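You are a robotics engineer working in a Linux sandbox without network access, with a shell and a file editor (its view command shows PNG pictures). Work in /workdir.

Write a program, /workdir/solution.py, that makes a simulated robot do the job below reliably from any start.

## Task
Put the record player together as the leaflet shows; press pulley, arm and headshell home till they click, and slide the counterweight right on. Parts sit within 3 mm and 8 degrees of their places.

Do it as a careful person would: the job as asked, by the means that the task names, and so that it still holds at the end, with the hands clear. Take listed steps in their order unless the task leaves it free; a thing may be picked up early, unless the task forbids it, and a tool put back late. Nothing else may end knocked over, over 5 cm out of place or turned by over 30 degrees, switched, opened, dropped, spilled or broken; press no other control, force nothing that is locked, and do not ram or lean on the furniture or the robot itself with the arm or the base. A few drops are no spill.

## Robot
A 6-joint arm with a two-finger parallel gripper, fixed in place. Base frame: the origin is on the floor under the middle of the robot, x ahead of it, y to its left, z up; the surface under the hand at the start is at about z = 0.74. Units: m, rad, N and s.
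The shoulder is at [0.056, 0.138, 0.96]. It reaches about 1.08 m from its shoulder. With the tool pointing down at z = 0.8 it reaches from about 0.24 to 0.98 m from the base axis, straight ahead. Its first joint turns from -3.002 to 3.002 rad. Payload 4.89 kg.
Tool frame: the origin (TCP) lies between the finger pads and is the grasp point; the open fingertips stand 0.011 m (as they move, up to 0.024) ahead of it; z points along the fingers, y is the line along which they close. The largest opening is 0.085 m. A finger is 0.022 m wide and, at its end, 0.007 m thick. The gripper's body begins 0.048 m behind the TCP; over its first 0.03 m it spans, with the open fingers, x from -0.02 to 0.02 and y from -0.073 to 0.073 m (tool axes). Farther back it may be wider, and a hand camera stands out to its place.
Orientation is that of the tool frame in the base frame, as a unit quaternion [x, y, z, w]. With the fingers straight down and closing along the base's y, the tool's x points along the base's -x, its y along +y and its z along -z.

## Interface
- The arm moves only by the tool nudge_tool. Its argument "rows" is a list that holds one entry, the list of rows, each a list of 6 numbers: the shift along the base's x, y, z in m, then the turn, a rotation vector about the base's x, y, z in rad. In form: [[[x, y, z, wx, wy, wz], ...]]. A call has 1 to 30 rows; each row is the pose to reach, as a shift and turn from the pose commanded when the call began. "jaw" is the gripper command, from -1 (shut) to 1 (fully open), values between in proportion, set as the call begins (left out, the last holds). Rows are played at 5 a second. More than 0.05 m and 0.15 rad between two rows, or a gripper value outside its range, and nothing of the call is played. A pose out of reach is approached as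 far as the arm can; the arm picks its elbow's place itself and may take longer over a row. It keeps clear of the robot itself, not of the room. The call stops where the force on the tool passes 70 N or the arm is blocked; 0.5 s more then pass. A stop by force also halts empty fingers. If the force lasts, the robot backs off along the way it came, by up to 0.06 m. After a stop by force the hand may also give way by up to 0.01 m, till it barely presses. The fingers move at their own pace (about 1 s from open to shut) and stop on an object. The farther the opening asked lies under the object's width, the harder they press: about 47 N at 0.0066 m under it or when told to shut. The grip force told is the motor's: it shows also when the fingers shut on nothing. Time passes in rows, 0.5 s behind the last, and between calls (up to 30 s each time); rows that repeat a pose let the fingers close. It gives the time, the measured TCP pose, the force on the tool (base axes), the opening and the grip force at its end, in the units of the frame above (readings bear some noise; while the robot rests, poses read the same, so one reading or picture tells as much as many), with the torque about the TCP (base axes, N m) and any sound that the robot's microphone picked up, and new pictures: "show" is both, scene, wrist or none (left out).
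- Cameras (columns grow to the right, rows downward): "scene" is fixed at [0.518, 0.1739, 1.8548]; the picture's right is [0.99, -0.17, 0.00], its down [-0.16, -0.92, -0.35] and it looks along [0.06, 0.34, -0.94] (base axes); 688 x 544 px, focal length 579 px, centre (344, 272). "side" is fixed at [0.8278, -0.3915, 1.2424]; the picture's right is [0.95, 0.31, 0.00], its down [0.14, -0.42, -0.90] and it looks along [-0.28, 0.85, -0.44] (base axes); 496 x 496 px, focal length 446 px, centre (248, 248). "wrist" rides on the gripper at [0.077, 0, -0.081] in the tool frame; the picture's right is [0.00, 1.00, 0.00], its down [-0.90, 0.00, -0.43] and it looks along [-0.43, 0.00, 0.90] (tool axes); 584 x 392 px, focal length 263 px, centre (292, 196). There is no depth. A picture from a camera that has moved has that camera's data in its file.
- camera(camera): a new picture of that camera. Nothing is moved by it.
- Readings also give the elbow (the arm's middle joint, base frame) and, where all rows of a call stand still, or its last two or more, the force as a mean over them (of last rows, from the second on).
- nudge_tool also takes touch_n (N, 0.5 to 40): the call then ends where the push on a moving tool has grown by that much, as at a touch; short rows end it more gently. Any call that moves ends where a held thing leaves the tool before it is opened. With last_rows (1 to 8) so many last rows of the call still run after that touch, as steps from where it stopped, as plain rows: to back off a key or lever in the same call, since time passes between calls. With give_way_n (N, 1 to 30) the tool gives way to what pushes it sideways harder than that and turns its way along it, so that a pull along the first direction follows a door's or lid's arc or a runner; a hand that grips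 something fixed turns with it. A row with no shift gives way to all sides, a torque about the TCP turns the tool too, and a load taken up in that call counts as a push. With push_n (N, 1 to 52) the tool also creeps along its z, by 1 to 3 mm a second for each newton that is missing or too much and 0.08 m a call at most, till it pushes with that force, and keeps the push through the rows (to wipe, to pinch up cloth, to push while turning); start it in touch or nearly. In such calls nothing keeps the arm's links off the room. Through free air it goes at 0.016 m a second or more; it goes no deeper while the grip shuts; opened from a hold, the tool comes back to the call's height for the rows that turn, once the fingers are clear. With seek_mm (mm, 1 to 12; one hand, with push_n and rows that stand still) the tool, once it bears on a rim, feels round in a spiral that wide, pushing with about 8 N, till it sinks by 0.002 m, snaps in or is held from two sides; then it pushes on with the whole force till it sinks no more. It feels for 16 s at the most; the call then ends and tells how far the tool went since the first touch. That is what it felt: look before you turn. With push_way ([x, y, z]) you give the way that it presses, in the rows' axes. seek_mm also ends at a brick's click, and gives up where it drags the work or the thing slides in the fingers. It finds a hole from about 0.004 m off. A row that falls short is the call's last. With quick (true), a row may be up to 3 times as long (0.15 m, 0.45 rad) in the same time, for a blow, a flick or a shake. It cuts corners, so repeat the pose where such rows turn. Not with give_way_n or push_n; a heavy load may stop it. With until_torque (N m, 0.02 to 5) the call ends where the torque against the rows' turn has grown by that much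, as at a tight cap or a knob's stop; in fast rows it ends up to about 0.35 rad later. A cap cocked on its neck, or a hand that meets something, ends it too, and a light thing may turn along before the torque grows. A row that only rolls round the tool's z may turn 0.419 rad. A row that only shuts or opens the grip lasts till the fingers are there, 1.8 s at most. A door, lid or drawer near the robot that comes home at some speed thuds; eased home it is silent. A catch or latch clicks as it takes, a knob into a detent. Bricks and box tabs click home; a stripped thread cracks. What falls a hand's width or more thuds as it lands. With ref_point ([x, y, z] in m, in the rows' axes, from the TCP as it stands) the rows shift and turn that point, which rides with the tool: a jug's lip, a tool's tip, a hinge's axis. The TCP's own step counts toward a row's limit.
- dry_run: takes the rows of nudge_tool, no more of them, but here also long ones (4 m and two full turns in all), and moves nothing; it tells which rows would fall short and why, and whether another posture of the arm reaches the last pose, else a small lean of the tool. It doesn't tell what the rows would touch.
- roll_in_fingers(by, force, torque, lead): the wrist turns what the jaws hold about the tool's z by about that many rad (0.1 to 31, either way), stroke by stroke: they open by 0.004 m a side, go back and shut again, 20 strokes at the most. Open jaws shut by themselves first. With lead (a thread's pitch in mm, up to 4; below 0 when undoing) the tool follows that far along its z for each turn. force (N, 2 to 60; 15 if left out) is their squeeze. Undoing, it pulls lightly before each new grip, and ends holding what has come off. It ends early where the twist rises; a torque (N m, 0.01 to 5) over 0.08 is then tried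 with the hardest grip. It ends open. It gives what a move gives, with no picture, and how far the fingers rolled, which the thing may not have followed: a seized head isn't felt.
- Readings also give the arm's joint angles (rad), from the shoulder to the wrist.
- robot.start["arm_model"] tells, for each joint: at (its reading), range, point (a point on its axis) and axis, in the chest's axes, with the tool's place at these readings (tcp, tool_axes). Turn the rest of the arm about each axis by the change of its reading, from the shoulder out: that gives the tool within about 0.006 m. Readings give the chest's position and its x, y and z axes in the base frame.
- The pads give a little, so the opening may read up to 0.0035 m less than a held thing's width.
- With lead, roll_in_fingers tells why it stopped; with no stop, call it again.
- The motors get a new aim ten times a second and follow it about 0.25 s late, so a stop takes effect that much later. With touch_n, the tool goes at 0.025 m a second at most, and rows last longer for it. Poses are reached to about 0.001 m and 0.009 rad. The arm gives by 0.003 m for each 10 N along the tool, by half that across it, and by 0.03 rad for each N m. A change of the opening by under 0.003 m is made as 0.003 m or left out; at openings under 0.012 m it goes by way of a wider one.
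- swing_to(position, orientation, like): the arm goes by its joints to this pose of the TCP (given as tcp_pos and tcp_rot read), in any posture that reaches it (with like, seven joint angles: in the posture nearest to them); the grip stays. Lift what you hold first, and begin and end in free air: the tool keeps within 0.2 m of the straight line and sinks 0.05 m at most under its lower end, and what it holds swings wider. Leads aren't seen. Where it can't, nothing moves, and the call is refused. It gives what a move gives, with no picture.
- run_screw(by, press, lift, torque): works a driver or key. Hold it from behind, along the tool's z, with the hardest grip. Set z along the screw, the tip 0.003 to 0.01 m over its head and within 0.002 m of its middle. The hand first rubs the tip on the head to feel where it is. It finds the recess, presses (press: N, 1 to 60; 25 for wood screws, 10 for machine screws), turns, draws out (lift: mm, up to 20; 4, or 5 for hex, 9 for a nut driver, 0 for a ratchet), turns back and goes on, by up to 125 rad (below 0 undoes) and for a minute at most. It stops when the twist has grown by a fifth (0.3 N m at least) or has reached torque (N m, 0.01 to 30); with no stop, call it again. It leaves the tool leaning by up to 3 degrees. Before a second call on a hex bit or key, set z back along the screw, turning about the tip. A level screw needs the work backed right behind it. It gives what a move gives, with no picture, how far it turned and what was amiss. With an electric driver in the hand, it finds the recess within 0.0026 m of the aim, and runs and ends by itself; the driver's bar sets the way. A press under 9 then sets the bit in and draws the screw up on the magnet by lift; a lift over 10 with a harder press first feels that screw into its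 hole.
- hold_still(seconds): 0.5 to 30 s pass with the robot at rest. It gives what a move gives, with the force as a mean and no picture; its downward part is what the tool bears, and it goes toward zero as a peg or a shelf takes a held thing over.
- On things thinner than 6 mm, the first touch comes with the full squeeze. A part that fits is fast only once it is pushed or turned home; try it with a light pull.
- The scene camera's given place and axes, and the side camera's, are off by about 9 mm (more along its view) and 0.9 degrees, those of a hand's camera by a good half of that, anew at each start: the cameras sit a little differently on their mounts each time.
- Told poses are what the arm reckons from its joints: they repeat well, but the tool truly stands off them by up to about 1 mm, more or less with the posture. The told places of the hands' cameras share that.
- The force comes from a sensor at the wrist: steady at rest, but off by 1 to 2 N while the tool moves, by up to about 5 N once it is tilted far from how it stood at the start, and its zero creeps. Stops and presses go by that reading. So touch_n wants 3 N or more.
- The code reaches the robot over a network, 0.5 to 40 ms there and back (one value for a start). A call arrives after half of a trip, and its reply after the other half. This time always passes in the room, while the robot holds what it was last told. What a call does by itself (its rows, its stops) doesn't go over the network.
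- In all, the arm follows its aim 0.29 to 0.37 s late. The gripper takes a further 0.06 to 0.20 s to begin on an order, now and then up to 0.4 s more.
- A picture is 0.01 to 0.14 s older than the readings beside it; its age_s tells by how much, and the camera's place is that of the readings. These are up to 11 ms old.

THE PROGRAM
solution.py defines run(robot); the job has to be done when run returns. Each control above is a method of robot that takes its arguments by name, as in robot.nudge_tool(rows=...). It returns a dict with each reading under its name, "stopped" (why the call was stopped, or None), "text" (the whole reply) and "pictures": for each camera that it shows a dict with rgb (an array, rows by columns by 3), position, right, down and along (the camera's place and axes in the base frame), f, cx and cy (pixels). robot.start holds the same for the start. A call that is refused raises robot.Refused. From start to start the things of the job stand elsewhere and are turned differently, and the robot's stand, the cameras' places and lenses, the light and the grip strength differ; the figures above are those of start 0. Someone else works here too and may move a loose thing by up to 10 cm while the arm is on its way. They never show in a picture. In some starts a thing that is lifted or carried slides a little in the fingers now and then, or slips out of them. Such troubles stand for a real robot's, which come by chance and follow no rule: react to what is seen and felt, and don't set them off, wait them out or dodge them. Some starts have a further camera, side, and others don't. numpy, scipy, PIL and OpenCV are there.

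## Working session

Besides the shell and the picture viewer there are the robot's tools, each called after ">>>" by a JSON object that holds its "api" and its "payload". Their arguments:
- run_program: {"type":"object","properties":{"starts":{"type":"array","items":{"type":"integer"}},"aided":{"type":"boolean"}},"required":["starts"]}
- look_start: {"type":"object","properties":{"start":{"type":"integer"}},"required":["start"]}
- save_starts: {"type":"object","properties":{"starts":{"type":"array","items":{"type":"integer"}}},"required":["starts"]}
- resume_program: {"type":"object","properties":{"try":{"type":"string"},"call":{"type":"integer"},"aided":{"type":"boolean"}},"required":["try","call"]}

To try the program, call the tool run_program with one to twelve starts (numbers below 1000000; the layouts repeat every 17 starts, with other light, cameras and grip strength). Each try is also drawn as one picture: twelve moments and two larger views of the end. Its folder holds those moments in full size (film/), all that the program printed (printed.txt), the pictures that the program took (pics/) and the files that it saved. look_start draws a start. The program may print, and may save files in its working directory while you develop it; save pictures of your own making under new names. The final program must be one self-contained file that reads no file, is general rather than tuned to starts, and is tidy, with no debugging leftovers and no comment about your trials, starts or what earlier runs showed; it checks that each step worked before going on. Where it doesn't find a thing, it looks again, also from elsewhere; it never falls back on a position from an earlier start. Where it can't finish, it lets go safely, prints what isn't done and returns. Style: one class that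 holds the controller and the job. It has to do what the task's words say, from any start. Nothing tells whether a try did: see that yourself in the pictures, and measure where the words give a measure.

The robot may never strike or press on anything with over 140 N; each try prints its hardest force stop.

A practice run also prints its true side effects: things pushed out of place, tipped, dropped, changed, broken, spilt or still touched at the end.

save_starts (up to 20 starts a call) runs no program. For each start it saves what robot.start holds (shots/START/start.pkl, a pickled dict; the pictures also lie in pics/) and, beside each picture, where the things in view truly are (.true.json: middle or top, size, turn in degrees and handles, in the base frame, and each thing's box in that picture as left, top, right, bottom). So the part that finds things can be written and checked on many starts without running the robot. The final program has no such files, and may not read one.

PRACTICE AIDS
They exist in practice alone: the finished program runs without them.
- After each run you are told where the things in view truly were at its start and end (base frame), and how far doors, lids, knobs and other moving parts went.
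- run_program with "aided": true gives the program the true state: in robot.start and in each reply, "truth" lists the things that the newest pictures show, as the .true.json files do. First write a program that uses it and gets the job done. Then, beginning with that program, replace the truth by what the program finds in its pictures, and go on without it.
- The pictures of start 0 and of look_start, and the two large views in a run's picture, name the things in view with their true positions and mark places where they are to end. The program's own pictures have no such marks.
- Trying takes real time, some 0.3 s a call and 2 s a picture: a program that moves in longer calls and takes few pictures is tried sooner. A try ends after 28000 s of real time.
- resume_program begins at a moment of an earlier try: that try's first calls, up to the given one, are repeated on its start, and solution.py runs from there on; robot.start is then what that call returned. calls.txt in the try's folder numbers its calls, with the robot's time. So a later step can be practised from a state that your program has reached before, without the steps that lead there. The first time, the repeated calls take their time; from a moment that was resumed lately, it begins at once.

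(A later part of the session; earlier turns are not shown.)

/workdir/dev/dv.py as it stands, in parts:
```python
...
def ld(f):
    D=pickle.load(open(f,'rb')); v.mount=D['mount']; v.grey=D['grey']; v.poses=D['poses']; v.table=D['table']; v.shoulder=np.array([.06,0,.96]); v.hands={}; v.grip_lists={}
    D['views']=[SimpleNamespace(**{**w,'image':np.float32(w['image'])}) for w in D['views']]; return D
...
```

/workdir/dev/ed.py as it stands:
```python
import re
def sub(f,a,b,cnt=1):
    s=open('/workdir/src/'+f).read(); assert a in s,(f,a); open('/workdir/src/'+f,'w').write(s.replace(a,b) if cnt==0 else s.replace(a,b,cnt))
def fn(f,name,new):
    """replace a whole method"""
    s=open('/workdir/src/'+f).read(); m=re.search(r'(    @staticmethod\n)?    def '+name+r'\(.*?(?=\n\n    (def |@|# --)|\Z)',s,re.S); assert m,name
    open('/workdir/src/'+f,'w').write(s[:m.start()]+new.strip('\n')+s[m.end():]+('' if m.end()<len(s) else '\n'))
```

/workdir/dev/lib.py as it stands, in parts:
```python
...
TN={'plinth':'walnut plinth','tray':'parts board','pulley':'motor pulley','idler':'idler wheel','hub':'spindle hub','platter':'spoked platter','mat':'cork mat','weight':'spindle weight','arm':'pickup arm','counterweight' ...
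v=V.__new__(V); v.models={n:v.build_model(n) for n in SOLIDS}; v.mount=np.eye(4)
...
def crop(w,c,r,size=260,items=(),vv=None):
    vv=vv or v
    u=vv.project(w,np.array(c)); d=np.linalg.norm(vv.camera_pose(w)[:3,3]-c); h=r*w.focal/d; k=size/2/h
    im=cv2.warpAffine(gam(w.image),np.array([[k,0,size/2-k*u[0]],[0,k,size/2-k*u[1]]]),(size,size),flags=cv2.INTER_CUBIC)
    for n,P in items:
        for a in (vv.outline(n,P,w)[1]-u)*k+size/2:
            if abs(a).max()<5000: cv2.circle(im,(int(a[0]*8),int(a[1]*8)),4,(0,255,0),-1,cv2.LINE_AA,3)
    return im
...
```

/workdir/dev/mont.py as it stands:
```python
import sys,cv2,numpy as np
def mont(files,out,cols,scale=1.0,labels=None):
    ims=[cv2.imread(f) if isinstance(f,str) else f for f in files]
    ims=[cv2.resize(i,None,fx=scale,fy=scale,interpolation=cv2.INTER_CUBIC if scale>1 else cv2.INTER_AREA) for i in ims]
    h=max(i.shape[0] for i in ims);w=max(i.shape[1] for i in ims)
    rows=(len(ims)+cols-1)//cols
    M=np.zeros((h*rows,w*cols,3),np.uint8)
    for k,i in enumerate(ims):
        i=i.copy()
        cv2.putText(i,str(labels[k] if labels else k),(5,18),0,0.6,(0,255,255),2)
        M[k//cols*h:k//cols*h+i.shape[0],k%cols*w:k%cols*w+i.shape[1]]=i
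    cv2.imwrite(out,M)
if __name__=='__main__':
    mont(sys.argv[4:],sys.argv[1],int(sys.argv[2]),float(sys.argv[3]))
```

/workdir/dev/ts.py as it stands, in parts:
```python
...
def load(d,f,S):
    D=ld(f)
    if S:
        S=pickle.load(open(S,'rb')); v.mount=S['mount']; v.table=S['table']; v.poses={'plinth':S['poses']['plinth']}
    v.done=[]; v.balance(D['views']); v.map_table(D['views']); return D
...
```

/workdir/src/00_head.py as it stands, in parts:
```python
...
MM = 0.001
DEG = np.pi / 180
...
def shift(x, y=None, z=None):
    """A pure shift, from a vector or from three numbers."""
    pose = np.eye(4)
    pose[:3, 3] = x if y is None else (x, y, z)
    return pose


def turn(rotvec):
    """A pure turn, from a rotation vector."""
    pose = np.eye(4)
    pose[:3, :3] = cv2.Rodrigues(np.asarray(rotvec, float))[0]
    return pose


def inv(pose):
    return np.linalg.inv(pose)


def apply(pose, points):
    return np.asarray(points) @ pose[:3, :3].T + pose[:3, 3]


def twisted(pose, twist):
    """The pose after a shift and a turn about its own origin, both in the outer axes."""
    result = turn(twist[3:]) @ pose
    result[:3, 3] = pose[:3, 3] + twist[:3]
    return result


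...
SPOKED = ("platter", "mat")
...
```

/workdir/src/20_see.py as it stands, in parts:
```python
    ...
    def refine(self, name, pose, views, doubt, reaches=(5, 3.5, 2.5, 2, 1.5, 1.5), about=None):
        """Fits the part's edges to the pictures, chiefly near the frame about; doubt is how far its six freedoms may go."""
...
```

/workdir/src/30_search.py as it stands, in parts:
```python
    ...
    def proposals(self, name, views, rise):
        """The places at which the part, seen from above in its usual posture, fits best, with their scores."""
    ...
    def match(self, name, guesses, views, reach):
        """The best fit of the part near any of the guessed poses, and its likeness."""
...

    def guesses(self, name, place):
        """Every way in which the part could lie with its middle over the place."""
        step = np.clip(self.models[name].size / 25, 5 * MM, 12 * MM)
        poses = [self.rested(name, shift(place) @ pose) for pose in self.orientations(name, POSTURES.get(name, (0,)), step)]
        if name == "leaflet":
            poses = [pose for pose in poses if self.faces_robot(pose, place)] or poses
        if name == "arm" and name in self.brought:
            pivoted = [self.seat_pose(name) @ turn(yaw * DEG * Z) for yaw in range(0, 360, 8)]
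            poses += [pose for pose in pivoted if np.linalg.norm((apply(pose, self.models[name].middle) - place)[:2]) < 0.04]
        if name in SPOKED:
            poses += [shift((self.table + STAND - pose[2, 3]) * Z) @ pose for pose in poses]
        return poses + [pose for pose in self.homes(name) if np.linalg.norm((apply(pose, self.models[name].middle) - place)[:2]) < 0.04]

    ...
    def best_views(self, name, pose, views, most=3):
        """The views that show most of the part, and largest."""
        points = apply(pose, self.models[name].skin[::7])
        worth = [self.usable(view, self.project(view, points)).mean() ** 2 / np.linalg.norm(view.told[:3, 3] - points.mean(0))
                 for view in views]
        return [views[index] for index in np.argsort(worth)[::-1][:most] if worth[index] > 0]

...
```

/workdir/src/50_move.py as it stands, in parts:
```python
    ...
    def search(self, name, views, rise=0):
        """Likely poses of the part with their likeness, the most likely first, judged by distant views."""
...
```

View /workdir/runs/013_start39/film.png

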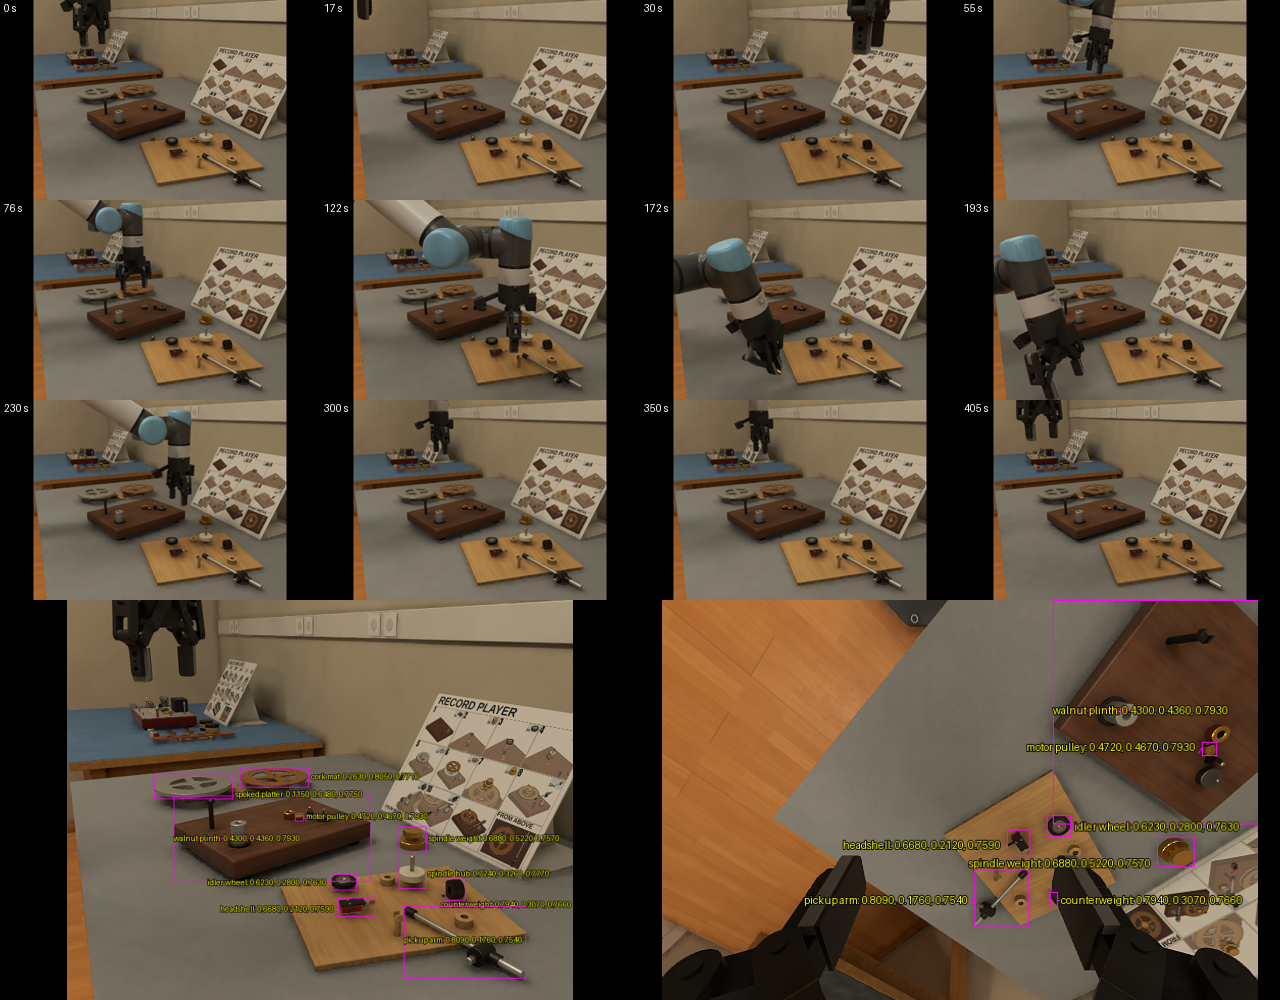

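```bash
cd /workdir; sed -n '/#28[0-9] /,/#490 /p' runs/013_start44/log.txt | cut -c1-200 | head -90
```

```text
#285 t558 creep short -0.1 [0.2 0.  0.3]
#287 t561 pick platter [0. 0. 0. 0. 0. 0.] l 1.15 w 47.3
  #288 t562 {} n22 p[225.1 605.8 915.8] F[0.1 0.  0.4] w14.0 stopped in row 5: the held thing left the tool; the commanded pose is now the measured one
  #289 t564 {'seconds': 1.0} n0 p[224.9 605.8 915.6] F[ 0.4 -0.3  0.4] w0.0 
#289 t564 SETBACK the platter slipped out of the fingers
#297 t576 inspect platter 0.58 [220.1 612.3 776.4] up [-0.0, -0.0, 1.0] truth d[ 1.1  1.3 -7.6] tilt 17
#297 t576 DOUBT {'plinth'}
#302 t584 inspect plinth 0.85 [462.7 424.4 799.4] up [0.0, 0.0, 1.0] truth d[-0.3  0.4  6.4] tilt 0
#302 t584 plan platter grip [ 0.  0. 19.] cost 0.3 slants 0 0 w48 o64 r64 seat 1 1s
#310 t599 creep short -0.1 [ 0.5 -0.1  0.3]
#312 t602 pick platter [0. 0. 0. 0. 0. 0.] l 0.60 w 47.9
#319 t614 inhand 0.39 [ 0.  -0.5  0.1 -0.2  0.   0. ] tool-frame err was[0.5 0.2 7.7] now[ 0.6 -0.3  7.8] tilt 12 est 0
#319 t614 base plinth 0.50 [-0.2  0.2 -0.  -0.   0.   0. ]
#322 t622 creep short 16.5 [ 0.6 -0.5 -4.9]
  #323 t625 {'push_n': 12} n15 p[491.1 454.2 845. ] F[ 1.4 -2.6  5. ] w47.9 
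#331 t634 inhand 0.40 [-0.2  0.   0.1 -0.1 -0.1  0.1] tool-frame err was[ 0.8 -0.8  7.3] now[ 0.5 -0.8  7.4] tilt 12 est 0
#331 t634 base plinth 0.50 [-0.1 -0.1 -0.  -0.   0.   0. ]
#334 t642 creep short 16.3 [ 0.5 -0.4 -5.3]
  #335 t646 {'push_n': 12} n15 p[490.4 454.3 844.8] F[ 2.2 -2.5  5.2] w47.9 
#343 t654 inhand 0.41 [-0.  -0.2  0.2 -0.1 -0.1 -0. ] tool-frame err was[ 0.2 -0.8  7.6] now[ 0.1 -1.   7.8] tilt 12 est 0
#343 t654 base plinth 0.52 [-0.1  0.1 -0.   0.   0.   0. ]
#346 t662 creep short 16.5 [ 0.8 -0.5 -4.5]
  #347 t666 {'push_n': 12} n15 p[490.5 455.1 845.2] F[ 1.4 -3.8  7. ] w47.6 
#353 t676 inhand 0.28 [-0.  -0.2 -0.1  0.   0.1  0. ] tool-frame err was[ 0.4 -0.6  7.3] now[ 0.4 -0.9  7.1] tilt 12 est 0
#354 t680 creep short 6.3 [ 0.9 -0.1 -5.5]
#356 t682 SETBACK the platter does not go in
#357 t683 DOUBT {'plinth'}
#362 t693 inspect plinth 0.84 [462.7 424.5 799. ] up [0.0, 0.0, 1.0] truth d[-0.3  0.5  6. ] tilt 0
#369 t703 inspect platter 0.59 [215.5 610.  773.6] up [0.0, -0.0, 1.0] truth d[  1.5  -0.  -10.4] tilt 24
#369 t703 DOUBT {'plinth'}
#374 t711 inspect plinth 0.84 [462.8 424.5 798.8] up [0.0, 0.0, 1.0] truth d[-0.2  0.5  5.8] tilt 0
#374 t711 plan platter grip [ 0.  0. 20.] cost 0.4 slants 0 0 w48 o64 r64 seat 1 1s
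#382 t727 creep short 0.5 [ 0.3 -0.5  0.8]
#384 t729 pick platter [0. 0. 0. 0. 0. 0.] l 0.47 w 47.9
#390 t737 inhand 0.38 [ 0.1 -0.4  0.1 -0.  -0.3 -0. ] tool-frame err was[ 0.5  0.4 10.5] now[ 0.7  0.  10.7] tilt 23 est 0
#390 t737 base plinth 0.37 [-0.2 -0.1  0.  -0.   0.  -0. ]
#393 t746 creep short 15.5 [ 0.5 -0.3 -5.3]
  #394 t749 {'push_n': 12} n15 p[489.3 454.7 846.1] F[-1.5  0.9  7.9] w47.9 
#402 t758 inhand 0.37 [ 0.  -0.1  0.1  0.  -0.1 -0. ] tool-frame err was[-0.1  0.1 10.1] now[-0.1  0.  10.1] tilt 23 est 0
#402 t758 base plinth 0.38 [-0.1 -0.1  0.   0.   0.  -0. ]
#405 t766 creep short 15.4 [-0.4 -0.4 -4.6]
  #406 t769 {'push_n': 12} n15 p[489.8 454.4 846.1] F[-1.5  0.3  6.1] w47.9 
#414 t778 inhand 0.39 [-0.  -0.1  0.1  0.1 -0.1 -0.1] tool-frame err was[ 0.5 -0.3  9.6] now[ 0.5 -0.5  9.7] tilt 23 est 0
#414 t778 base plinth 0.40 [-0.1 -0.  -0.  -0.   0.  -0.1]
#417 t786 creep short 15.2 [ 0.4 -0.2 -5.1]
  #418 t790 {'push_n': 12} n15 p[488.5 454.9 845.9] F[-0.3  0.1  5.8] w47.9 
#423 t796 inhand 0.23 [-0.2 -0.1  0.   0.   0.  -0.1] tool-frame err was[ 0.  -0.5 10.5] now[-0.2 -0.6 10.5] tilt 23 est 0
#424 t800 creep short 5.6 [ 0.4 -0.4 -5.2]
#426 t802 SETBACK the platter does not go in
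#427 t803 DOUBT {'plinth'}
#433 t814 inspect plinth 0.83 [462.6 424.4 799.1] up [0.0, 0.0, 1.0] truth d[-0.4  0.4  6.1] tilt 0
#440 t824 inspect platter 0.57 [218.9 610.7 775.5] up [0.0, -0.0, 1.0] truth d[ 2.9 -0.3 -8.5] tilt 24
#440 t824 DOUBT {'plinth'}
#445 t832 inspect plinth 0.83 [462.7 424.3 799.3] up [0.0, 0.0, 1.0] truth d[-0.3  0.3  6.3] tilt 0
#445 t832 plan platter grip [ 0.  0. 19.] cost 0.4 slants 0 0 w48 o64 r64 seat 1 1s
#452 t847 creep short 0.1 [ 0.4 -0.2  0.9]
#454 t850 pick platter [0. 0. 0. 0. 0. 0.] l 0.53 w 46.9
#461 t864 inhand 0.44 [-0.1 -0.4 -0.2 -0.1 -0.2  0. ] tool-frame err was[-0.6 -0.2  7.1] now[-0.7 -0.6  6.9] tilt 25 est 1
#461 t864 base plinth 0.25 [-0.3  0.3 -0.1  0.   0.  -0.1]
#465 t875 inhand 0.27 [ 0.1 -0.3  0.1 -0.   0.1  0. ] tool-frame err was[0.2 0.1 5.1] now[ 0.3 -0.2  5.2] tilt 27 est 0
#466 t878 creep short 13.3 [-0.1 -0.8 -4.9]
#468 t880 SETBACK the platter does not go in
#469 t881 DOUBT {'plinth'}
#474 t889 inspect plinth 0.84 [462.5 424.7 799.2] up [0.0, 0.0, 1.0] truth d[-0.5  0.7  6.2] tilt 0
#479 t897 inspect platter 1.16 [220.  608.6 774.7] up [-0.0, -0.0, 1.0] truth d[ 0.  -0.4 -0.3] tilt 0
#479 t897 DOUBT {'plinth'}
#484 t905 inspect plinth 0.84 [462.6 424.6 799. ] up [0.0, 0.0, 1.0] truth d[-0.4  0.6  6. ] tilt 0
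#484 t905 plan platter grip [ 0.  0. 20.] cost 0.4 slants 0 0 w48 o64 r64 seat 1 1s
#491 t920 creep short -0.3 [ 0.7 -0.2  0.5]
#493 t923 pick platter [0. 0. 0. 0. 0. 0.] l 1.15 w 47.3
#500 t936 inhand 1.04 [-0.2 -0.1  0.2 -0.1  0.1  0.2] tool-frame err was[ 0.7 -0.1  0.4] now[ 0.5 -0.2  0.7] tilt 0 est 0
#500 t936 base plinth 0.58 [-0.  -0.1 -0.1 -0.  -0.  -0. ]
#504 t946 creep short 3.8 [ 0.6 -0.6 -4.7]
#512 t960 inspect platter 1.15 [490.1 453.8 818.2] up [0.0, -0.0, 1.0] truth d[ 0.1  0.8 -0.8] tilt 0 misfit [-0.9  0.7  0. ]
#517 t968 inspect mat 1.07 [323.  797.9 771.4] up [-0.0, -0.0, 1.0] truth d[-0.  -0.1  0.4] tilt 0
#517 t968 plan mat grip [ 0.  0. 20.] cost 0.4 slants 0 0 w48 o64 r64 seat 1 3s
#524 t983 creep short 0.2 [ 0.4 -0.6  0.9]
#526 t987 pick mat [0. 0. 0. 0. 0. 0.] l 1.09 w 46.5
#533 t1000 inhand 0.94 [-0.4  0.4 -0.1 -0.2 -0.1  0.1] tool-frame err was[ 0.2 -0.4  0.9] now[-0.2 -0.1  0.8] tilt 1 est 0
#533 t1000 base plinth 0.64 [-0.2 -0.4  0.1 -0.   0.  -0.1]
#536 t1008 creep short 5.2 [ 0.5 -0.3  1.5]
#543 t1019 inspect mat 1.10 [489.8 454.4 825.2] up [-0.0, -0.0, 1.0] truth d[-0.2  0.4  0.2] tilt 0 misfit [-0.5  0.9  0.1]
#548 t1027 inspect weight 0.91 [729.2 492.4 756.9] up [0.0, 0.0, 1.0] truth d[ 0.2  0.4 -0.1] tilt 0
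#548 t1027 plan weight grip [ 0.  0. 44.] cost 0.1 slants 0 0 w38 o54 r54 seat 1 0s
#555 t1039 creep short -0.2 [0.2 0.  0.7]
#557 t1041 pick weight [0. 0. 0. 0. 0. 0.] l 0.85 w 37.4
#563 t1049 inhand 0.75 [-0.7  0.4  0.3 -0.   0.5  0. ] tool-frame err was[-0.5 -0.3  1.3] now[-1.3  0.1  1.7] tilt 0 est 1
#563 t1049 base plinth 0.68 [-0.2 -0.  -0.1  0.   0.  -0.1]
#566 t1057 creep short 2.3 [1.8 0.6 2.2]
#573 t1066 inspect weight 0.80 [489.8 454.3 843.7] up [-0.0, -0.0, 1.0] truth d[-0.2  0.3 -0.3] tilt 0 misfit [-0.4  1.   0. ]
```

```bash
cd /workdir; awk '/^ *#3[23][0-9] /,/^ *#53[0-9] /' runs/013_start38/log.txt | cut -c1-200 | head -48; echo; awk '/^ *#65[0-9] /,/^ *#70[0-9] /' runs/013_start44/log.txt | cut -c1-220
```

```text
#326 t626 inspect weight 0.79 [628.  -74.1 844.1] up [0.0, -0.0, 1.0] truth d[1.  0.9 0.1] tilt 0 misfit [0.2 0.2 0. ]
#331 t635 inspect arm 0.84 [ 791.3 -560.3  753.9] up [1.0, -0.03, -0.02] truth d[ 0.3  0.7 -0.1] tilt 90
#331 t635 plan arm grip [27.  0. 21.] cost 4.4 slants 46 44 w8 o12 r24 seat 1 1s
#339 t654 creep short 8.0 [-0.2 -1.5  1.2]
#340 t655 pick arm [0. 0. 0. 0. 0. 0.] l 0.95 w 11.5
#340 t655 SETBACK the fingers met something on their way to the arm
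#347 t669 inspect arm 0.83 [ 791.  -560.5  753.7] up [1.0, -0.03, -0.01] truth d[ 0.   1.5 -0.3] tilt 90
#347 t669 plan arm grip [32.  0. 19.] cost 3.8 slants 30 59 w8 o18 r24 seat 1 5s
#355 t693 creep short 7.1 [ 0.2 -0.8  0.8]
#356 t694 pick arm [0. 0. 0. 0. 0. 0.] l 0.92 w 18.2
#356 t694 SETBACK the fingers met something on their way to the arm
#363 t708 inspect arm 0.84 [ 791.1 -560.4  753.9] up [1.0, -0.03, -0.01] truth d[ 0.1  1.6 -0.1] tilt 90
#363 t708 plan arm grip [45. -0. 21.] cost 1.8 slants 1 0 w8 o24 r24 seat 0 7s
#371 t733 creep short -0.1 [0.7 0.3 1.2]
#373 t735 pick arm [0. 0. 0. 0. 0. 0.] l 0.93 w 8.0
#377 t747 inhand 0.56 [-0.1  0.9  0.1 -1.6  0.2  0.2] tool-frame err was[-0.2 -1.3 -0.4] now[-0.3 -0.6 -0.4] tilt 90 est 91
#378 t750 creep short 3.8 [-0.5  0.4 -0.6]
#385 t762 inspect arm 0.84 [ 367.8 -491.8  748.4] up [1.0, 0.05, 0.01] truth d[-0.2 -0.8 -2.6] tilt 90
#385 t762 plan arm grip [44.  0. 19.] cost 3.4 slants 29 59 w9 o13 r25 seat 1 0s
#394 t782 creep short -0.8 [-0.4 -1.2  3.1]
#396 t785 pick arm [0. 0. 0. 0. 0. 0.] l 0.90 w 9.6
#403 t799 inhand 0.96 [-0.8  0.  -0.6 -0.4  0.5  0.2] tool-frame err was[0.6 0.8 2.4] now[-0.1  1.   1.6] tilt 1 est 0
#403 t799 base plinth 0.53 [ 1.9 -0.6  0.4  0.  -0.   0. ]
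#406 t808 creep short 2.0 [-2.1  0.4  1.4]
#408 t813 creep short 0.1 [-2.3 -0.5  0.6]
#409 t815 creep short 0.1 [-2.3 -0.5  0.7]
#417 t830 inspect arm 0.89 [ 490.1 -131.7  836.3] up [-0.0, -0.0, 1.0] truth d[0.1 1.3 2.3] tilt 1 misfit [1.6 1.7 0.5]
#417 t830 DOUBT {'plinth'}
#424 t839 inspect plinth 0.55 [589.2 -85.5 798.8] up [0.0, 0.0, 1.0] truth d[ 0.2 -0.5  5.8] tilt 0
#457 t914 survey 0
#479 t971 survey 1
#479 t971 plan arm grip [-0. -0. 14.] cost 0.2 slants 0 0 w26 o42 r42 seat 1 0s
#488 t1009 creep short 0.2 [-0.4  0.1  1.6]
#490 t1012 pick arm [0. 0. 0. 0. 0. 0.] l 0.97 w 25.9
#496 t1018 inhand 0.99 [-0.7  0.9  0.1  0.1 -1.1 -0.8] tool-frame err was[ 1.   0.7 -1.4] now[ 0.1  1.  -0.5] tilt 1 est 1
#496 t1018 base plinth 0.63 [-0.3 -0.  -0.   0.  -0.   0.2]
#499 t1026 creep short 4.4 [ 0.3 -0.8  1.1]
#506 t1038 inspect arm 0.91 [ 490.4 -131.8  835.6] up [-0.0, -0.0, 1.0] truth d[0.4 1.2 1.6] tilt 1 misfit [0.9 1.4 0.4]
#509 t1045 creep short 7.3 [-0.3 -0.1  0.9]
  #510 t1048 {'push_n': 15} n8 p[ 501.3 -167.7  880.2] F[-0.9  0.6 15.1] w0.0 
  #511 t1050 {'push_n': 28} n8 p[ 501.2 -167.8  880. ] F[-2.3  3.2 30.4] w0.0 
  #512 t1052 {'push_n': 40} n8 p[ 501.  -167.4  879.2] F[-4.7  5.4 41.2] w0.0 heard: snap
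#520 t1063 inspect arm 0.94 [ 490.7 -131.8  835.2] up [-0.0, -0.0, 1.0] truth d[-0.3  1.2  1.2] tilt 0 misfit [0.5 1.2 0.1]
#526 t1073 inspect counterweight 0.81 [ 788.1 -419.9  765.7] up [-1.0, -0.0, 0.0] truth d[ 1.1  0.1 -0.3] tilt 90
#526 t1073 plan counterweight grip [ 0.  0. 17.] cost 0.1 slants 0 0 w30 o46 r46 seat 1 0s
#533 t1085 creep short -0.4 [-0.2 -0.1  0.6]

#651 t1218 inspect arm 0.95 [403.7 332.8 833.6] up [-0.0, -0.0, 1.0] truth d[-0.3  0.8 -0.4] tilt 0 misfit [-1.2  0.3  0.2]
#656 t1226 inspect counterweight 0.84 [745.4 267.8 765.9] up [-0.0, -1.0, 0.0] truth d[ 0.4  0.8 -0.1] tilt 91
#656 t1226 plan counterweight grip [ 0.  0. 17.] cost 0.2 slants 0 0 w30 o46 r46 seat 1 0s
#663 t1238 creep short 0.2 [ 0.6 -0.3  0.6]
#665 t1240 pick counterweight [0. 0. 0. 0. 0. 0.] l 0.91 w 30.1
#672 t1251 inhand 0.73 [-0.4  0.1  0.4  0.  -0.9 -0. ] tool-frame err was[-0.4  0.2  1.1] now[-0.9  0.4  1.5] tilt 91 est 89
#672 t1251 base arm 0.60 [-0.2  0.2  0.4  0.2  0.2 -0.1]
#675 t1257 creep short 34.0 [ 0.6 -0.5 -0.6]
  #676 t1277 {'push_n': 10, 'seek_mm': 3} n3 p[450.4 284.7 860.8] F[ 5.9 -8.2 -1.1] w30.1 the tool went since the first touch: [-0.0052, -0.0003, -0.0003]
#686 t1291 inspect counterweight 0.68 [451.  285.9 843.2] up [-1.0, 0.03, 0.0] truth d[-0.   0.9 -0.8] tilt 90 misfit [-3.5  2.6  0.4]
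#686 t1291 DOUBT {'arm'}
#691 t1298 inspect arm 0.90 [399.9 333.5 833.8] up [-0.0, 0.0, 1.0] truth d[-0.1  0.5 -0.2] tilt 0 misfit [-0.9  3.9  1. ]
#698 t1308 inspect headshell 0.07 [672.5 116.5 757.6] up [-0.0, -0.0, -1.0] truth d[ 6.5 37.5 -1.4] tilt 90
#712 t1338 inspect headshell 0.67 [666.4  78.7 757.7] up [0.0, 0.0, 1.0] truth d[ 0.4 -0.3 -1.3] tilt 90
#712 t1338 plan headshell grip [-18.   0.  20.] cost 0.3 slants 0 0 w17 o33 r33 seat 1 0s
#719 t1352 creep short 0.1 [ 0.5 -0.1  0.5]
#721 t1355 pick headshell [0. 0. 0. 0. 0. 0.] l 0.69 w 17.1
#728 t1367 inhand 0.67 [-0.1  0.4 -0.1  0.   0.1  0. ] tool-frame err was[0.  0.2 0.7] now[-0.1  0.7  0.6] tilt 90 est 0
#728 t1367 base arm 0.57 [ 0.1 -0.1 -0.3  0.1  0.1 -0. ]
  #731 t1374 {'touch_n': 6} n13 p[318.9 408.9 863.3] F[-0.1  0.4 -0.1] w17.1 heard: snap | stopped in row 13: touch
#731 t1374 creep short 3.5 [-0.1  0.4 -0.1]
#739 t1386 inspect headshell 0.69 [314.5 404.4 840. ] up [-0.0, 0.0, 1.0] truth d[-0.5  0.4 -1. ] tilt 90 misfit [0.5 0.6 0.3]
#744 t1393 inspect weight 0.80 [487.7 453.4 843.9] up [0.0, -0.0, 1.0] truth d[-0.3  0.4 -0.1] tilt 0 misfit [-0.4  2.2  0. ]
#744 t1393 DOUBT {'plinth'}
#751 t1402 inspect plinth 0.66 [460.7 424.1 798.5] up [0.0, 0.0, 1.0] truth d[-0.3  0.1  5.5] tilt 0
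#751 t1402 plan weight grip [ 0.  0. 44.] cost 0.1 slants 0 0 w38 o54 r54 seat 1 0s
#758 t1417 creep short 0.2 [0.  0.  0.4]
#760 t1420 pick weight [0. 0. 0. 0. 0. 0.] l 0.78 w 37.4
#766 t1426 inhand 0.76 [-0.2  0.4  0.9 -0.   0.7  0. ] tool-frame err was[-0.7 -0.7 -0. ] now[-1.2 -0.3  0.9] tilt 0 est 0
#766 t1426 base plinth 0.77 [-0.3  0.2 -0.   0.   0.  -0. ]
#769 t1434 creep short 2.9 [ 0.4 -0.3 -2.3]
#776 t1443 inspect weight 0.80 [487.7 453.1 843.3] up [-0.0, -0.0, 1.0] truth d[-0.3  0.1 -0.7] tilt 0 misfit [-0.4  0.4  0. ]
#781 t1450 inspect arm 0.94 [400.  333.7 833.7] up [-0.0, -0.0, 1.0] truth d[-0.   0.7 -0.3] tilt 0 misfit [-0.5  0.8  0. ]
#788 t1459 inspect counterweight 0.71 [450.9 285.8 843.4] up [-1.0, 0.03, 0.0] truth d[-0.1  0.8 -0.6] tilt 90 misfit [-0.4  0.2  0.4]
#789 t1463 END ['pulley', 'idler', 'hub', 'platter', 'mat', 'weight', 'arm', 'counterweight', 'headshell'] real 1494 {'nudge_tool': (533, 1063), 'camera': (254, 128), 'hold_still': (2, 2)}
```

```bash
cd /workdir/dev; cat dv.py lib.py; ls ../runs/013_start38/*.pk | grep -E "plinth|pick_arm"
```

```text
from lib import *
def ld(f):
    D=pickle.load(open(f,'rb')); v.mount=D['mount']; v.grey=D['grey']; v.poses=D['poses']; v.table=D['table']; v.shoulder=np.array([.06,0,.96]); v.hands={}; v.grip_lists={}
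    D['views']=[SimpleNamespace(**{**w,'image':np.float32(w['image'])}) for w in D['views']]; return D
if __name__=='__main__':
    run=glob.glob('/workdir/runs/'+sys.argv[1]+'*')[0]; size=int(sys.argv[2]); ims=[];lab=[]
    for pat in sys.argv[3:]:
      for f in sorted(glob.glob(run+'/d_'+pat+'*.pk')):
        D=ld(f)
        for w in D['views']:
            w.image[~w.free]=w.image[~w.free]*[.8,.8,1]+[0,0,18]
            if D['items']: n,P=D['items'][0]; ims.append(crop(w,apply(P,v.models[n].middle),v.models[n].size*.55+.012,size,D['items']))
            else: ims.append(cv2.resize(gam(w.image),(size,size*392//584),interpolation=cv2.INTER_AREA))
            lab.append(f.split('/')[-1][2:-3][:16])
    mont(ims,'/workdir/dev/a.png',min(len(ims),1500//size),1,lab)
import sys,glob,pickle,time; sys.path.insert(0,'/workdir/dev')
import os
_src=open('/workdir/src/00_head.py').read()+"\n\nclass V:\n"+"\n".join(open(f).read() for f in sorted(glob.glob('/workdir/src/[1-8]*.py')))
open('/tmp/_src.py','w').write(_src)
exec(compile(_src,'/tmp/_src.py','exec'))
np.set_printoptions(precision=2,suppress=True,linewidth=170)
from mont import mont
FM=np.zeros((392,584),np.uint8)
cv2.fillPoly(FM,[np.array([(0,290),(110,280),(160,220),(210,220),(212,280),(180,355),(405,355),(365,280),(365,220),(420,220),(470,280),(584,290),(584,392),(0,392)])],1)
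FM[:4]=1;FM[:,:4]=1;FM[:,-4:]=1
TN={'plinth':'walnut plinth','tray':'parts board','pulley':'motor pulley','idler':'idler wheel','hub':'spindle hub','platter':'spoked platter','mat':'cork mat','weight':'spindle weight','arm':'pickup arm','counterweight':'counterweight','headshell':'headshell','leaflet':'record player leaflet','stand':'peg stand'}
v=V.__new__(V); v.models={n:v.build_model(n) for n in SOLIDS}; v.mount=np.eye(4)
def mk(f):
    q=pickle.load(open(f,'rb')); T=shift(q['position']); T[:3,:3]=Rotation.from_matrix(np.array([q['right'],q['down'],q['along']]).T).as_matrix()
    return SimpleNamespace(told=T,slack=np.zeros(3),focal=q['f'],centre=np.array([q['cx']-.5,q['cy']-.5]),image=cv2.GaussianBlur(q['rgb'].astype(np.float32),(0,0),.6),free=FM==0,q=q,name=f.split('/')[-1][6:-4])
def tpose(n,T):
    t=T.get(TN[n])
    if t is None: return
    c=np.array(t['centre']); Rr=turn(t['yaw']*DEG*Z)
    if n=='counterweight': return shift(c)@Rr@turn(-90*DEG*X)
    if n=='headshell': return shift(c)@Rr@shift(-.0065,.0172,.003)
    if t['tilt'] or n=='arm': return
    return shift(c[0],c[1],t['foot_top_z'][0])@Rr
def gam(im,g=.7): return ((np.clip(im[...,::-1],0,255)/255.)**g*255).astype(np.uint8)
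def crop(w,c,r,size=260,items=(),vv=None):
    vv=vv or v
    u=vv.project(w,np.array(c)); d=np.linalg.norm(vv.camera_pose(w)[:3,3]-c); h=r*w.focal/d; k=size/2/h
    im=cv2.warpAffine(gam(w.image),np.array([[k,0,size/2-k*u[0]],[0,k,size/2-k*u[1]]]),(size,size),flags=cv2.INTER_CUBIC)
    for n,P in items:
        for a in (vv.outline(n,P,w)[1]-u)*k+size/2:
            if abs(a).max()<5000: cv2.circle(im,(int(a[0]*8),int(a[1]*8)),4,(0,255,0),-1,cv2.LINE_AA,3)
    return im
def loadrun(d):
    d='/workdir/runs/'+d.split('/')[-1]
    W=[mk(f) for f in sorted(glob.glob(d+'/v_*.pkl'))]
    if os.path.exists(d+'/mount.pk'): v.mount=pickle.load(open(d+'/mount.pk','rb'))
    return W,W[-1].q['truth']
import json
NOM=np.eye(4); NOM[:3,:3]=Rotation.from_matrix(np.array([[0,1,0],[-.9,0,-.43],[-.43,0,.9]]).T).as_matrix(); NOM[:3,3]=[.077,0,-.081]
def frompic(f,width=OPEN,margin=5):
    q=json.load(open(f[:-4]+'.json')); T=shift(q['position']); T[:3,:3]=Rotation.from_matrix(np.array([q['right'],q['down'],q['along']]).T).as_matrix()
    w=SimpleNamespace(told=T,slack=np.zeros(3),tool=T@inv(NOM),focal=q['f'],centre=np.array([q['cx']-.5,q['cy']-.5]),image=cv2.GaussianBlur(cv2.imread(f)[...,::-1].astype(np.float32),(0,0),.6))
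    m=v.mount; v.mount=np.eye(4) if margin>10 else m; w.free=v.uncovered(w,v.hand(width)[:-2],margin); v.mount=m
    return w
def pics(run): return sorted(glob.glob('/workdir/runs/'+run+'/pics/*_wrist.png'))[1:]
v.shoulder=np.array([.06,0,.96]); v.hands={}; v.grip_lists={}; v.table=TABLE; v.poses={}; v.done=[]; v.held=None; v.width=OPEN
v.calibrated=True
v.brought=set(); v.dropped=set(); v.clicked=set(); v.shunned=[]; v.doubted=set()
../runs/013_start38/d_089_insp_plinth.pk
../runs/013_start38/d_118_insp_plinth.pk
../runs/013_start38/d_135_base_plinth.pk
../runs/013_start38/d_177_base_plinth.pk
../runs/013_start38/d_223_base_plinth.pk
../runs/013_start38/d_254_base_plinth.pk
../runs/013_start38/d_286_base_plinth.pk
../runs/013_start38/d_316_base_plinth.pk
../runs/013_start38/d_340_pick_arm.pk
../runs/013_start38/d_356_pick_arm.pk
../runs/013_start38/d_373_pick_arm.pk
../runs/013_start38/d_396_pick_arm.pk
../runs/013_start38/d_403_base_plinth.pk
../runs/013_start38/d_424_insp_plinth.pk
../runs/013_start38/d_490_pick_arm.pk
../runs/013_start38/d_496_base_plinth.pk
```

```bash
cd /workdir/dev; export OMP_NUM_THREADS=1 OPENBLAS_NUM_THREADS=1; python3 dv.py 013_start38 370 340_pick 356_pick 424_insp; cp a.png b.png; grep -n "#33[89]\|#35[45]" ../runs/013_start38/calls.txt | cut -c1-400; sed -n 337,341p ../runs/013_start38/calls.txt | cut -c1-500
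```

```text
337 648.5 s camera
338 650.8 s nudge_tool
339 653.8 s nudge_tool
340 654.8 s nudge_tool
341 655.7 s nudge_tool
```

View /workdir/dev/b.png

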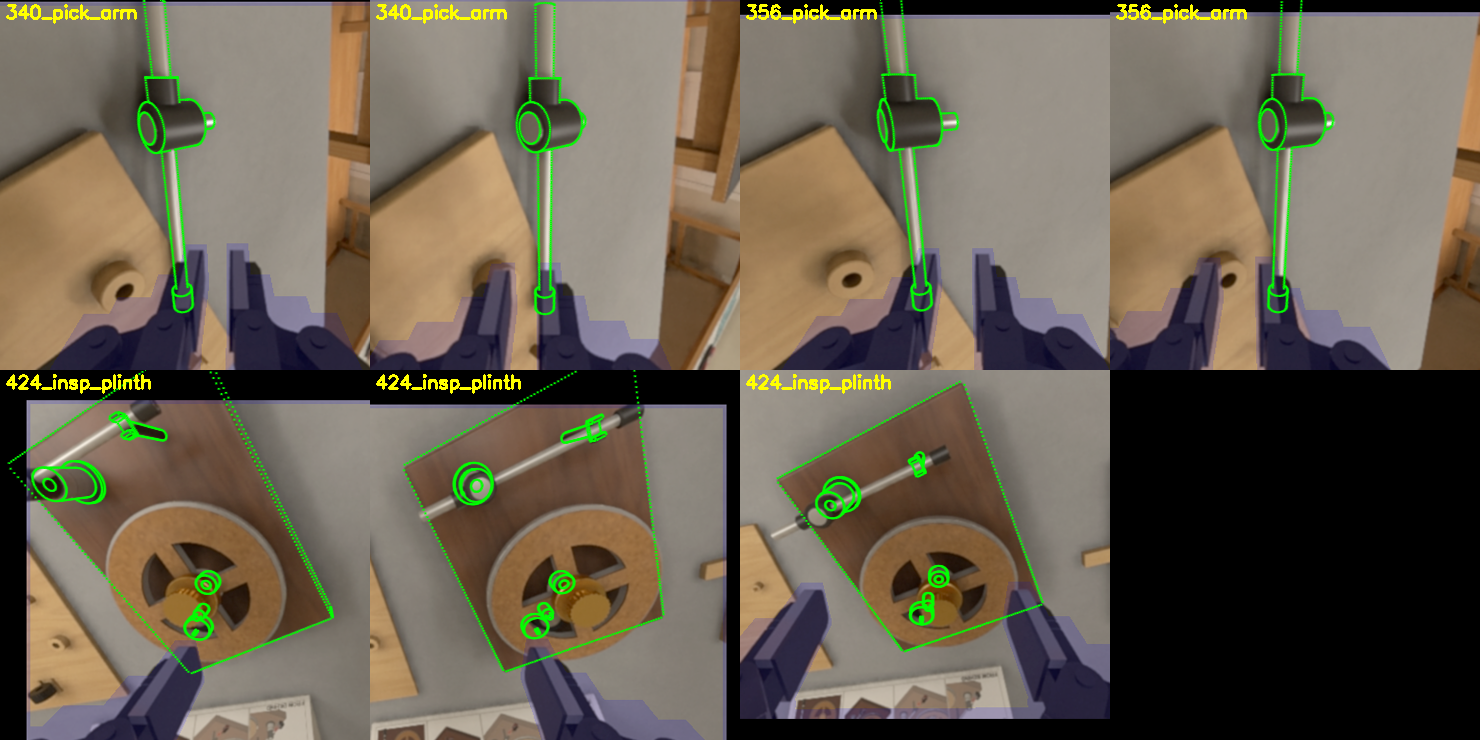

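```bash
cd /workdir; cat > dev/stat.py <<'E'
import sys,re,glob,numpy as np,collections
G=collections.defaultdict(list);B=collections.defaultdict(list)
for pat in sys.argv[1:]:
  for f in glob.glob('/workdir/runs/%s*/log.txt'%pat):
    for l in open(f):
        m=re.search(r'inspect (\w+) (\S+) .*truth d\[(.*?)\]',l)
        if m:
            d=np.array(m[3].split(),float); d[2]*=m[1]!='plinth'
            (G if np.linalg.norm(d)<3.5 else B)[m[1]].append(float(m[2]))
for n in G: print(n,len(G[n]),np.percentile(G[n],[0,10,50,100]).round(2),'false',sorted(B[n])[::-1][:6])
E
mv dev/stat.py dev/lstat.py; python3 dev/lstat.py 009 010 011 013
```

```text
pulley 44 [0.61 0.66 0.82 0.92] false [0.83, 0.81, 0.79, 0.75, 0.52, 0.42]
idler 18 [0.88 0.9  0.97 1.02] false [0.86, 0.86, 0.78, 0.39, 0.39, 0.39]
hub 18 [0.79 0.96 1.02 1.06] false [0.9, 0.84, 0.77, 0.11]
platter 22 [0.95 1.13 1.16 1.17] false [0.98, 0.59, 0.58, 0.57]
mat 18 [1.01 1.05 1.08 1.11] false [0.99, 0.93]
weight 24 [0.76 0.79 0.8  0.91] false [0.1]
arm 35 [0.83 0.84 0.9  1.  ] false [0.79, 0.48, 0.47, 0.46, 0.46, 0.45]
counterweight 18 [0.61 0.61 0.7  0.9 ] false []
headshell 22 [0.67 0.68 0.72 0.77] false [0.07]
plinth 19 [0.55 0.76 0.84 0.88] false [0.71, 0.67, 0.5]
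```

```bash
cd /workdir/dev; export OMP_NUM_THREADS=1 OPENBLAS_NUM_THREADS=1; python3 dv.py 013_start44 300 297_insp 369_insp; cp a.png b.png;  python3 dv.py 013_start39 300 111_insp; python3 -c "
import cv2,numpy as np
a=cv2.imread('a.png');b=cv2.imread('b.png');w=max(a.shape[1],b.shape[1])
cv2.imwrite('b.png',np.vstack([np.pad(x,((0,0),(0,w-x.shape[1]),(0,0))) for x in(b,a)]))"
```

```text
(no output)
```

View /workdir/dev/b.png

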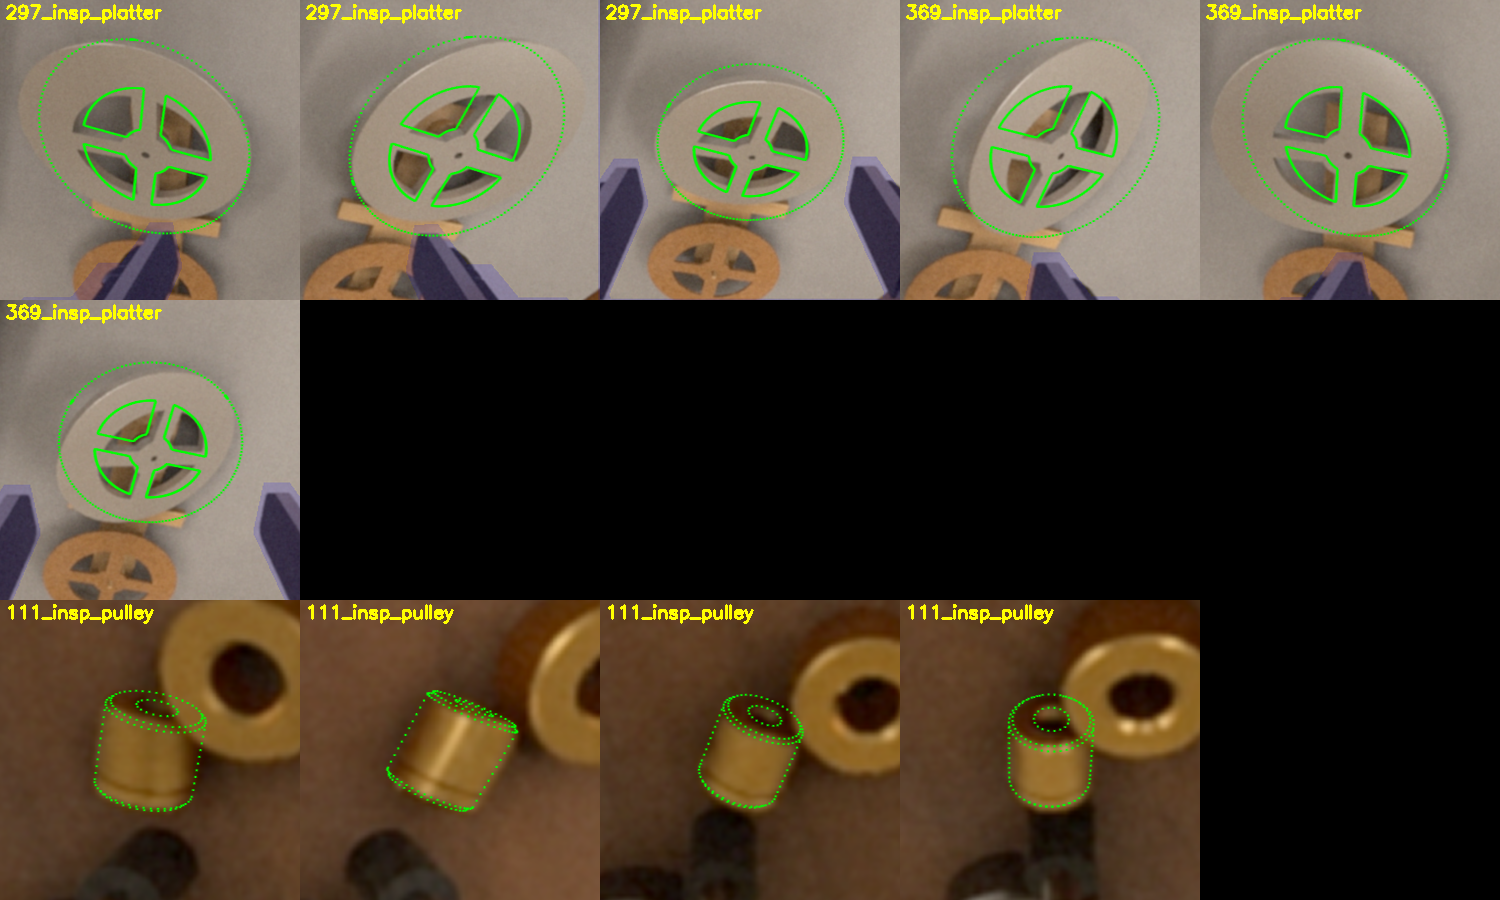

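```bash
cd /workdir/dev; export OMP_NUM_THREADS=1 OPENBLAS_NUM_THREADS=1; cat > e1.py <<'E'
from ed import *
# ---- general pose search
sub('30_search.py','''    def guesses(self, name, place):''','''    def wiggle(self, name, pose, likeness, views):
        """Seeks a better fit of a part that may lean in any way, by tilting it to and fro."""
        model = self.models[name]
        centre, rise = shift(model.middle), model.size / 15
        shifts = np.mgrid[-8:9:2, -8:9:2, 0:1].reshape(3, -1).T * MM
        axes = [apply(turn(yaw * DEG * Z), X) for yaw in range(0, 360, 45)] + ([Z, -Z] if name not in SPOKED else [])
        for _ in range(3):
            ranked = []
            for axis, tilt, height in itertools.product(axes, (12 * DEG, 30 * DEG), (-rise / 2, 0, rise)):
                guess = twisted(pose @ centre, np.r_[height * Z, tilt * axis]) @ inv(centre)
                scores = self.likeness(name, guess, views, shifts)
                ranked.append((scores.max(), shift(shifts[scores.argmax()]) @ guess))
            reaches = np.geomspace(np.clip(50 * model.size, 3, 10), 1.5, 7)
            fits = [self.refine(name, guess, views, [0.005, 0.005, 0.01, 0.3, 0.3, 0.3], reaches)
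                    for guess in [pose] + [guess for _, guess in sorted(ranked, key=lambda entry: -entry[0])[:8]]]
            best = max(((fit, self.likeness(name, fit, views)[0]) for fit in fits), key=lambda entry: entry[1])
            if best[1] < likeness + 0.02:
                break
            pose, likeness = best
        return pose, likeness

    def guesses(self, name, place):''')
E
python3 e1.py; cat > t5.py <<'E'
from dv import *
ims=[]
for f in sys.argv[1:]:
    f=glob.glob('/workdir/runs/'+f+'*')[0]; D=ld(f); n,P=D['items'][0]; W=D['views']; t0=time.time()
    l=v.likeness(n,P,W)[0]; Q,k=v.wiggle(n,P,l,W); t=D['truth'][TN[n]]
    print(f[-30:],'%.2f->%.2f'%(l,k),(apply(Q,v.models[n].middle)-t['centre'])*1e3,t['tilt'],'%.0f'%(np.arccos(Q[2,2])/DEG),'%.0fs'%(time.time()-t0))
E
python3 t5.py 013_start44/d_297_insp 013_start44/d_369_insp 013_start44/d_440_insp 013_start39/d_111_insp 013_start44/d_712_insp 013_start44/d_686_insp
```

```text
_start44/d_297_insp_platter.pk 0.58->1.09 [-0.11  0.35  0.07] 17 17 3s
_start44/d_369_insp_platter.pk 0.59->1.11 [-0.18  0.51 -0.27] 24 25 3s
_start44/d_440_insp_platter.pk 0.57->1.09 [-0.05  0.17 -0.21] 24 25 3s
3_start39/d_111_insp_pulley.pk 0.62->0.66 [-0.06  0.39  1.14] 90 86 1s
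tart44/d_712_insp_headshell.pk 0.67->0.70 [-0.03 -0.13  0.  ] 90 0 2s
44/d_686_insp_counterweight.pk 0.68->0.70 [ 0.32  0.61 -0.77] 90 88 1s
```

```bash
cd /workdir/dev; export OMP_NUM_THREADS=1 OPENBLAS_NUM_THREADS=1; cat > t6.py <<'E'
from dv import *
D0=ld(glob.glob('/workdir/runs/013_start44/d_054_insp*')[0]); poses=D0['poses']; ims=[]
S=pickle.load(open(sorted(glob.glob('/workdir/runs/013_start44/state_*'))[0],'rb'))
for k in ('024','100','154'):
    D=ld(glob.glob('/workdir/runs/013_start44/d_%s_survey*'%k)[0]); vars(v).update(S); v.poses.pop('pulley',None)
    W=D['views']; c=np.array([.512,.158,.747])
    print(k,[(np.round(apply(P,v.models['pulley'].middle)*1e3).tolist(),round(float(s),2)) for P,s in v.proposals('pulley',W,0)])
    near=v.best_views('pulley',shift(c),W); P,l=v.match('pulley',v.guesses('pulley',c),near,.02); print(l,apply(P,v.models['pulley'].middle))
    ims+=[crop(w,c,.04,160,[('pulley',P)]) for w in near]
mont(ims,'a.png',9,1)
E
python3 t6.py
```

```text
024 [([-105.0, 787.0, 747.0], 1.07), ([510.0, 157.0, 747.0], 0.87), ([77.0, 340.0, 747.0], 0.79), ([-125.0, 795.0, 747.0], 0.78), ([92.0, 1037.0, 747.0], 0.77), ([-43.0, 457.0, 747.0], 0.77)]
0.39239168289097426 [0.51 0.16 0.75]
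100 [([1095.0, 147.0, 747.0], 0.99), ([-108.0, 790.0, 747.0], 0.94), ([1145.0, 137.0, 747.0], 0.84), ([477.0, 457.0, 792.0], 0.83), ([510.0, 157.0, 747.0], 0.83), ([567.0, -150.0, 747.0], 0.81)]
0.41413364774200095 [0.51 0.16 0.74]
154 [([512.0, 160.0, 747.0], 1.17), ([400.0, 327.0, 792.0], 0.84), ([-88.0, 797.0, 747.0], 0.83), ([-150.0, 732.0, 747.0], 0.83), ([127.0, 1015.0, 747.0], 0.83), ([205.0, 1090.0, 747.0], 0.82)]
0.5002842971021815 [0.51 0.16 0.75]
```

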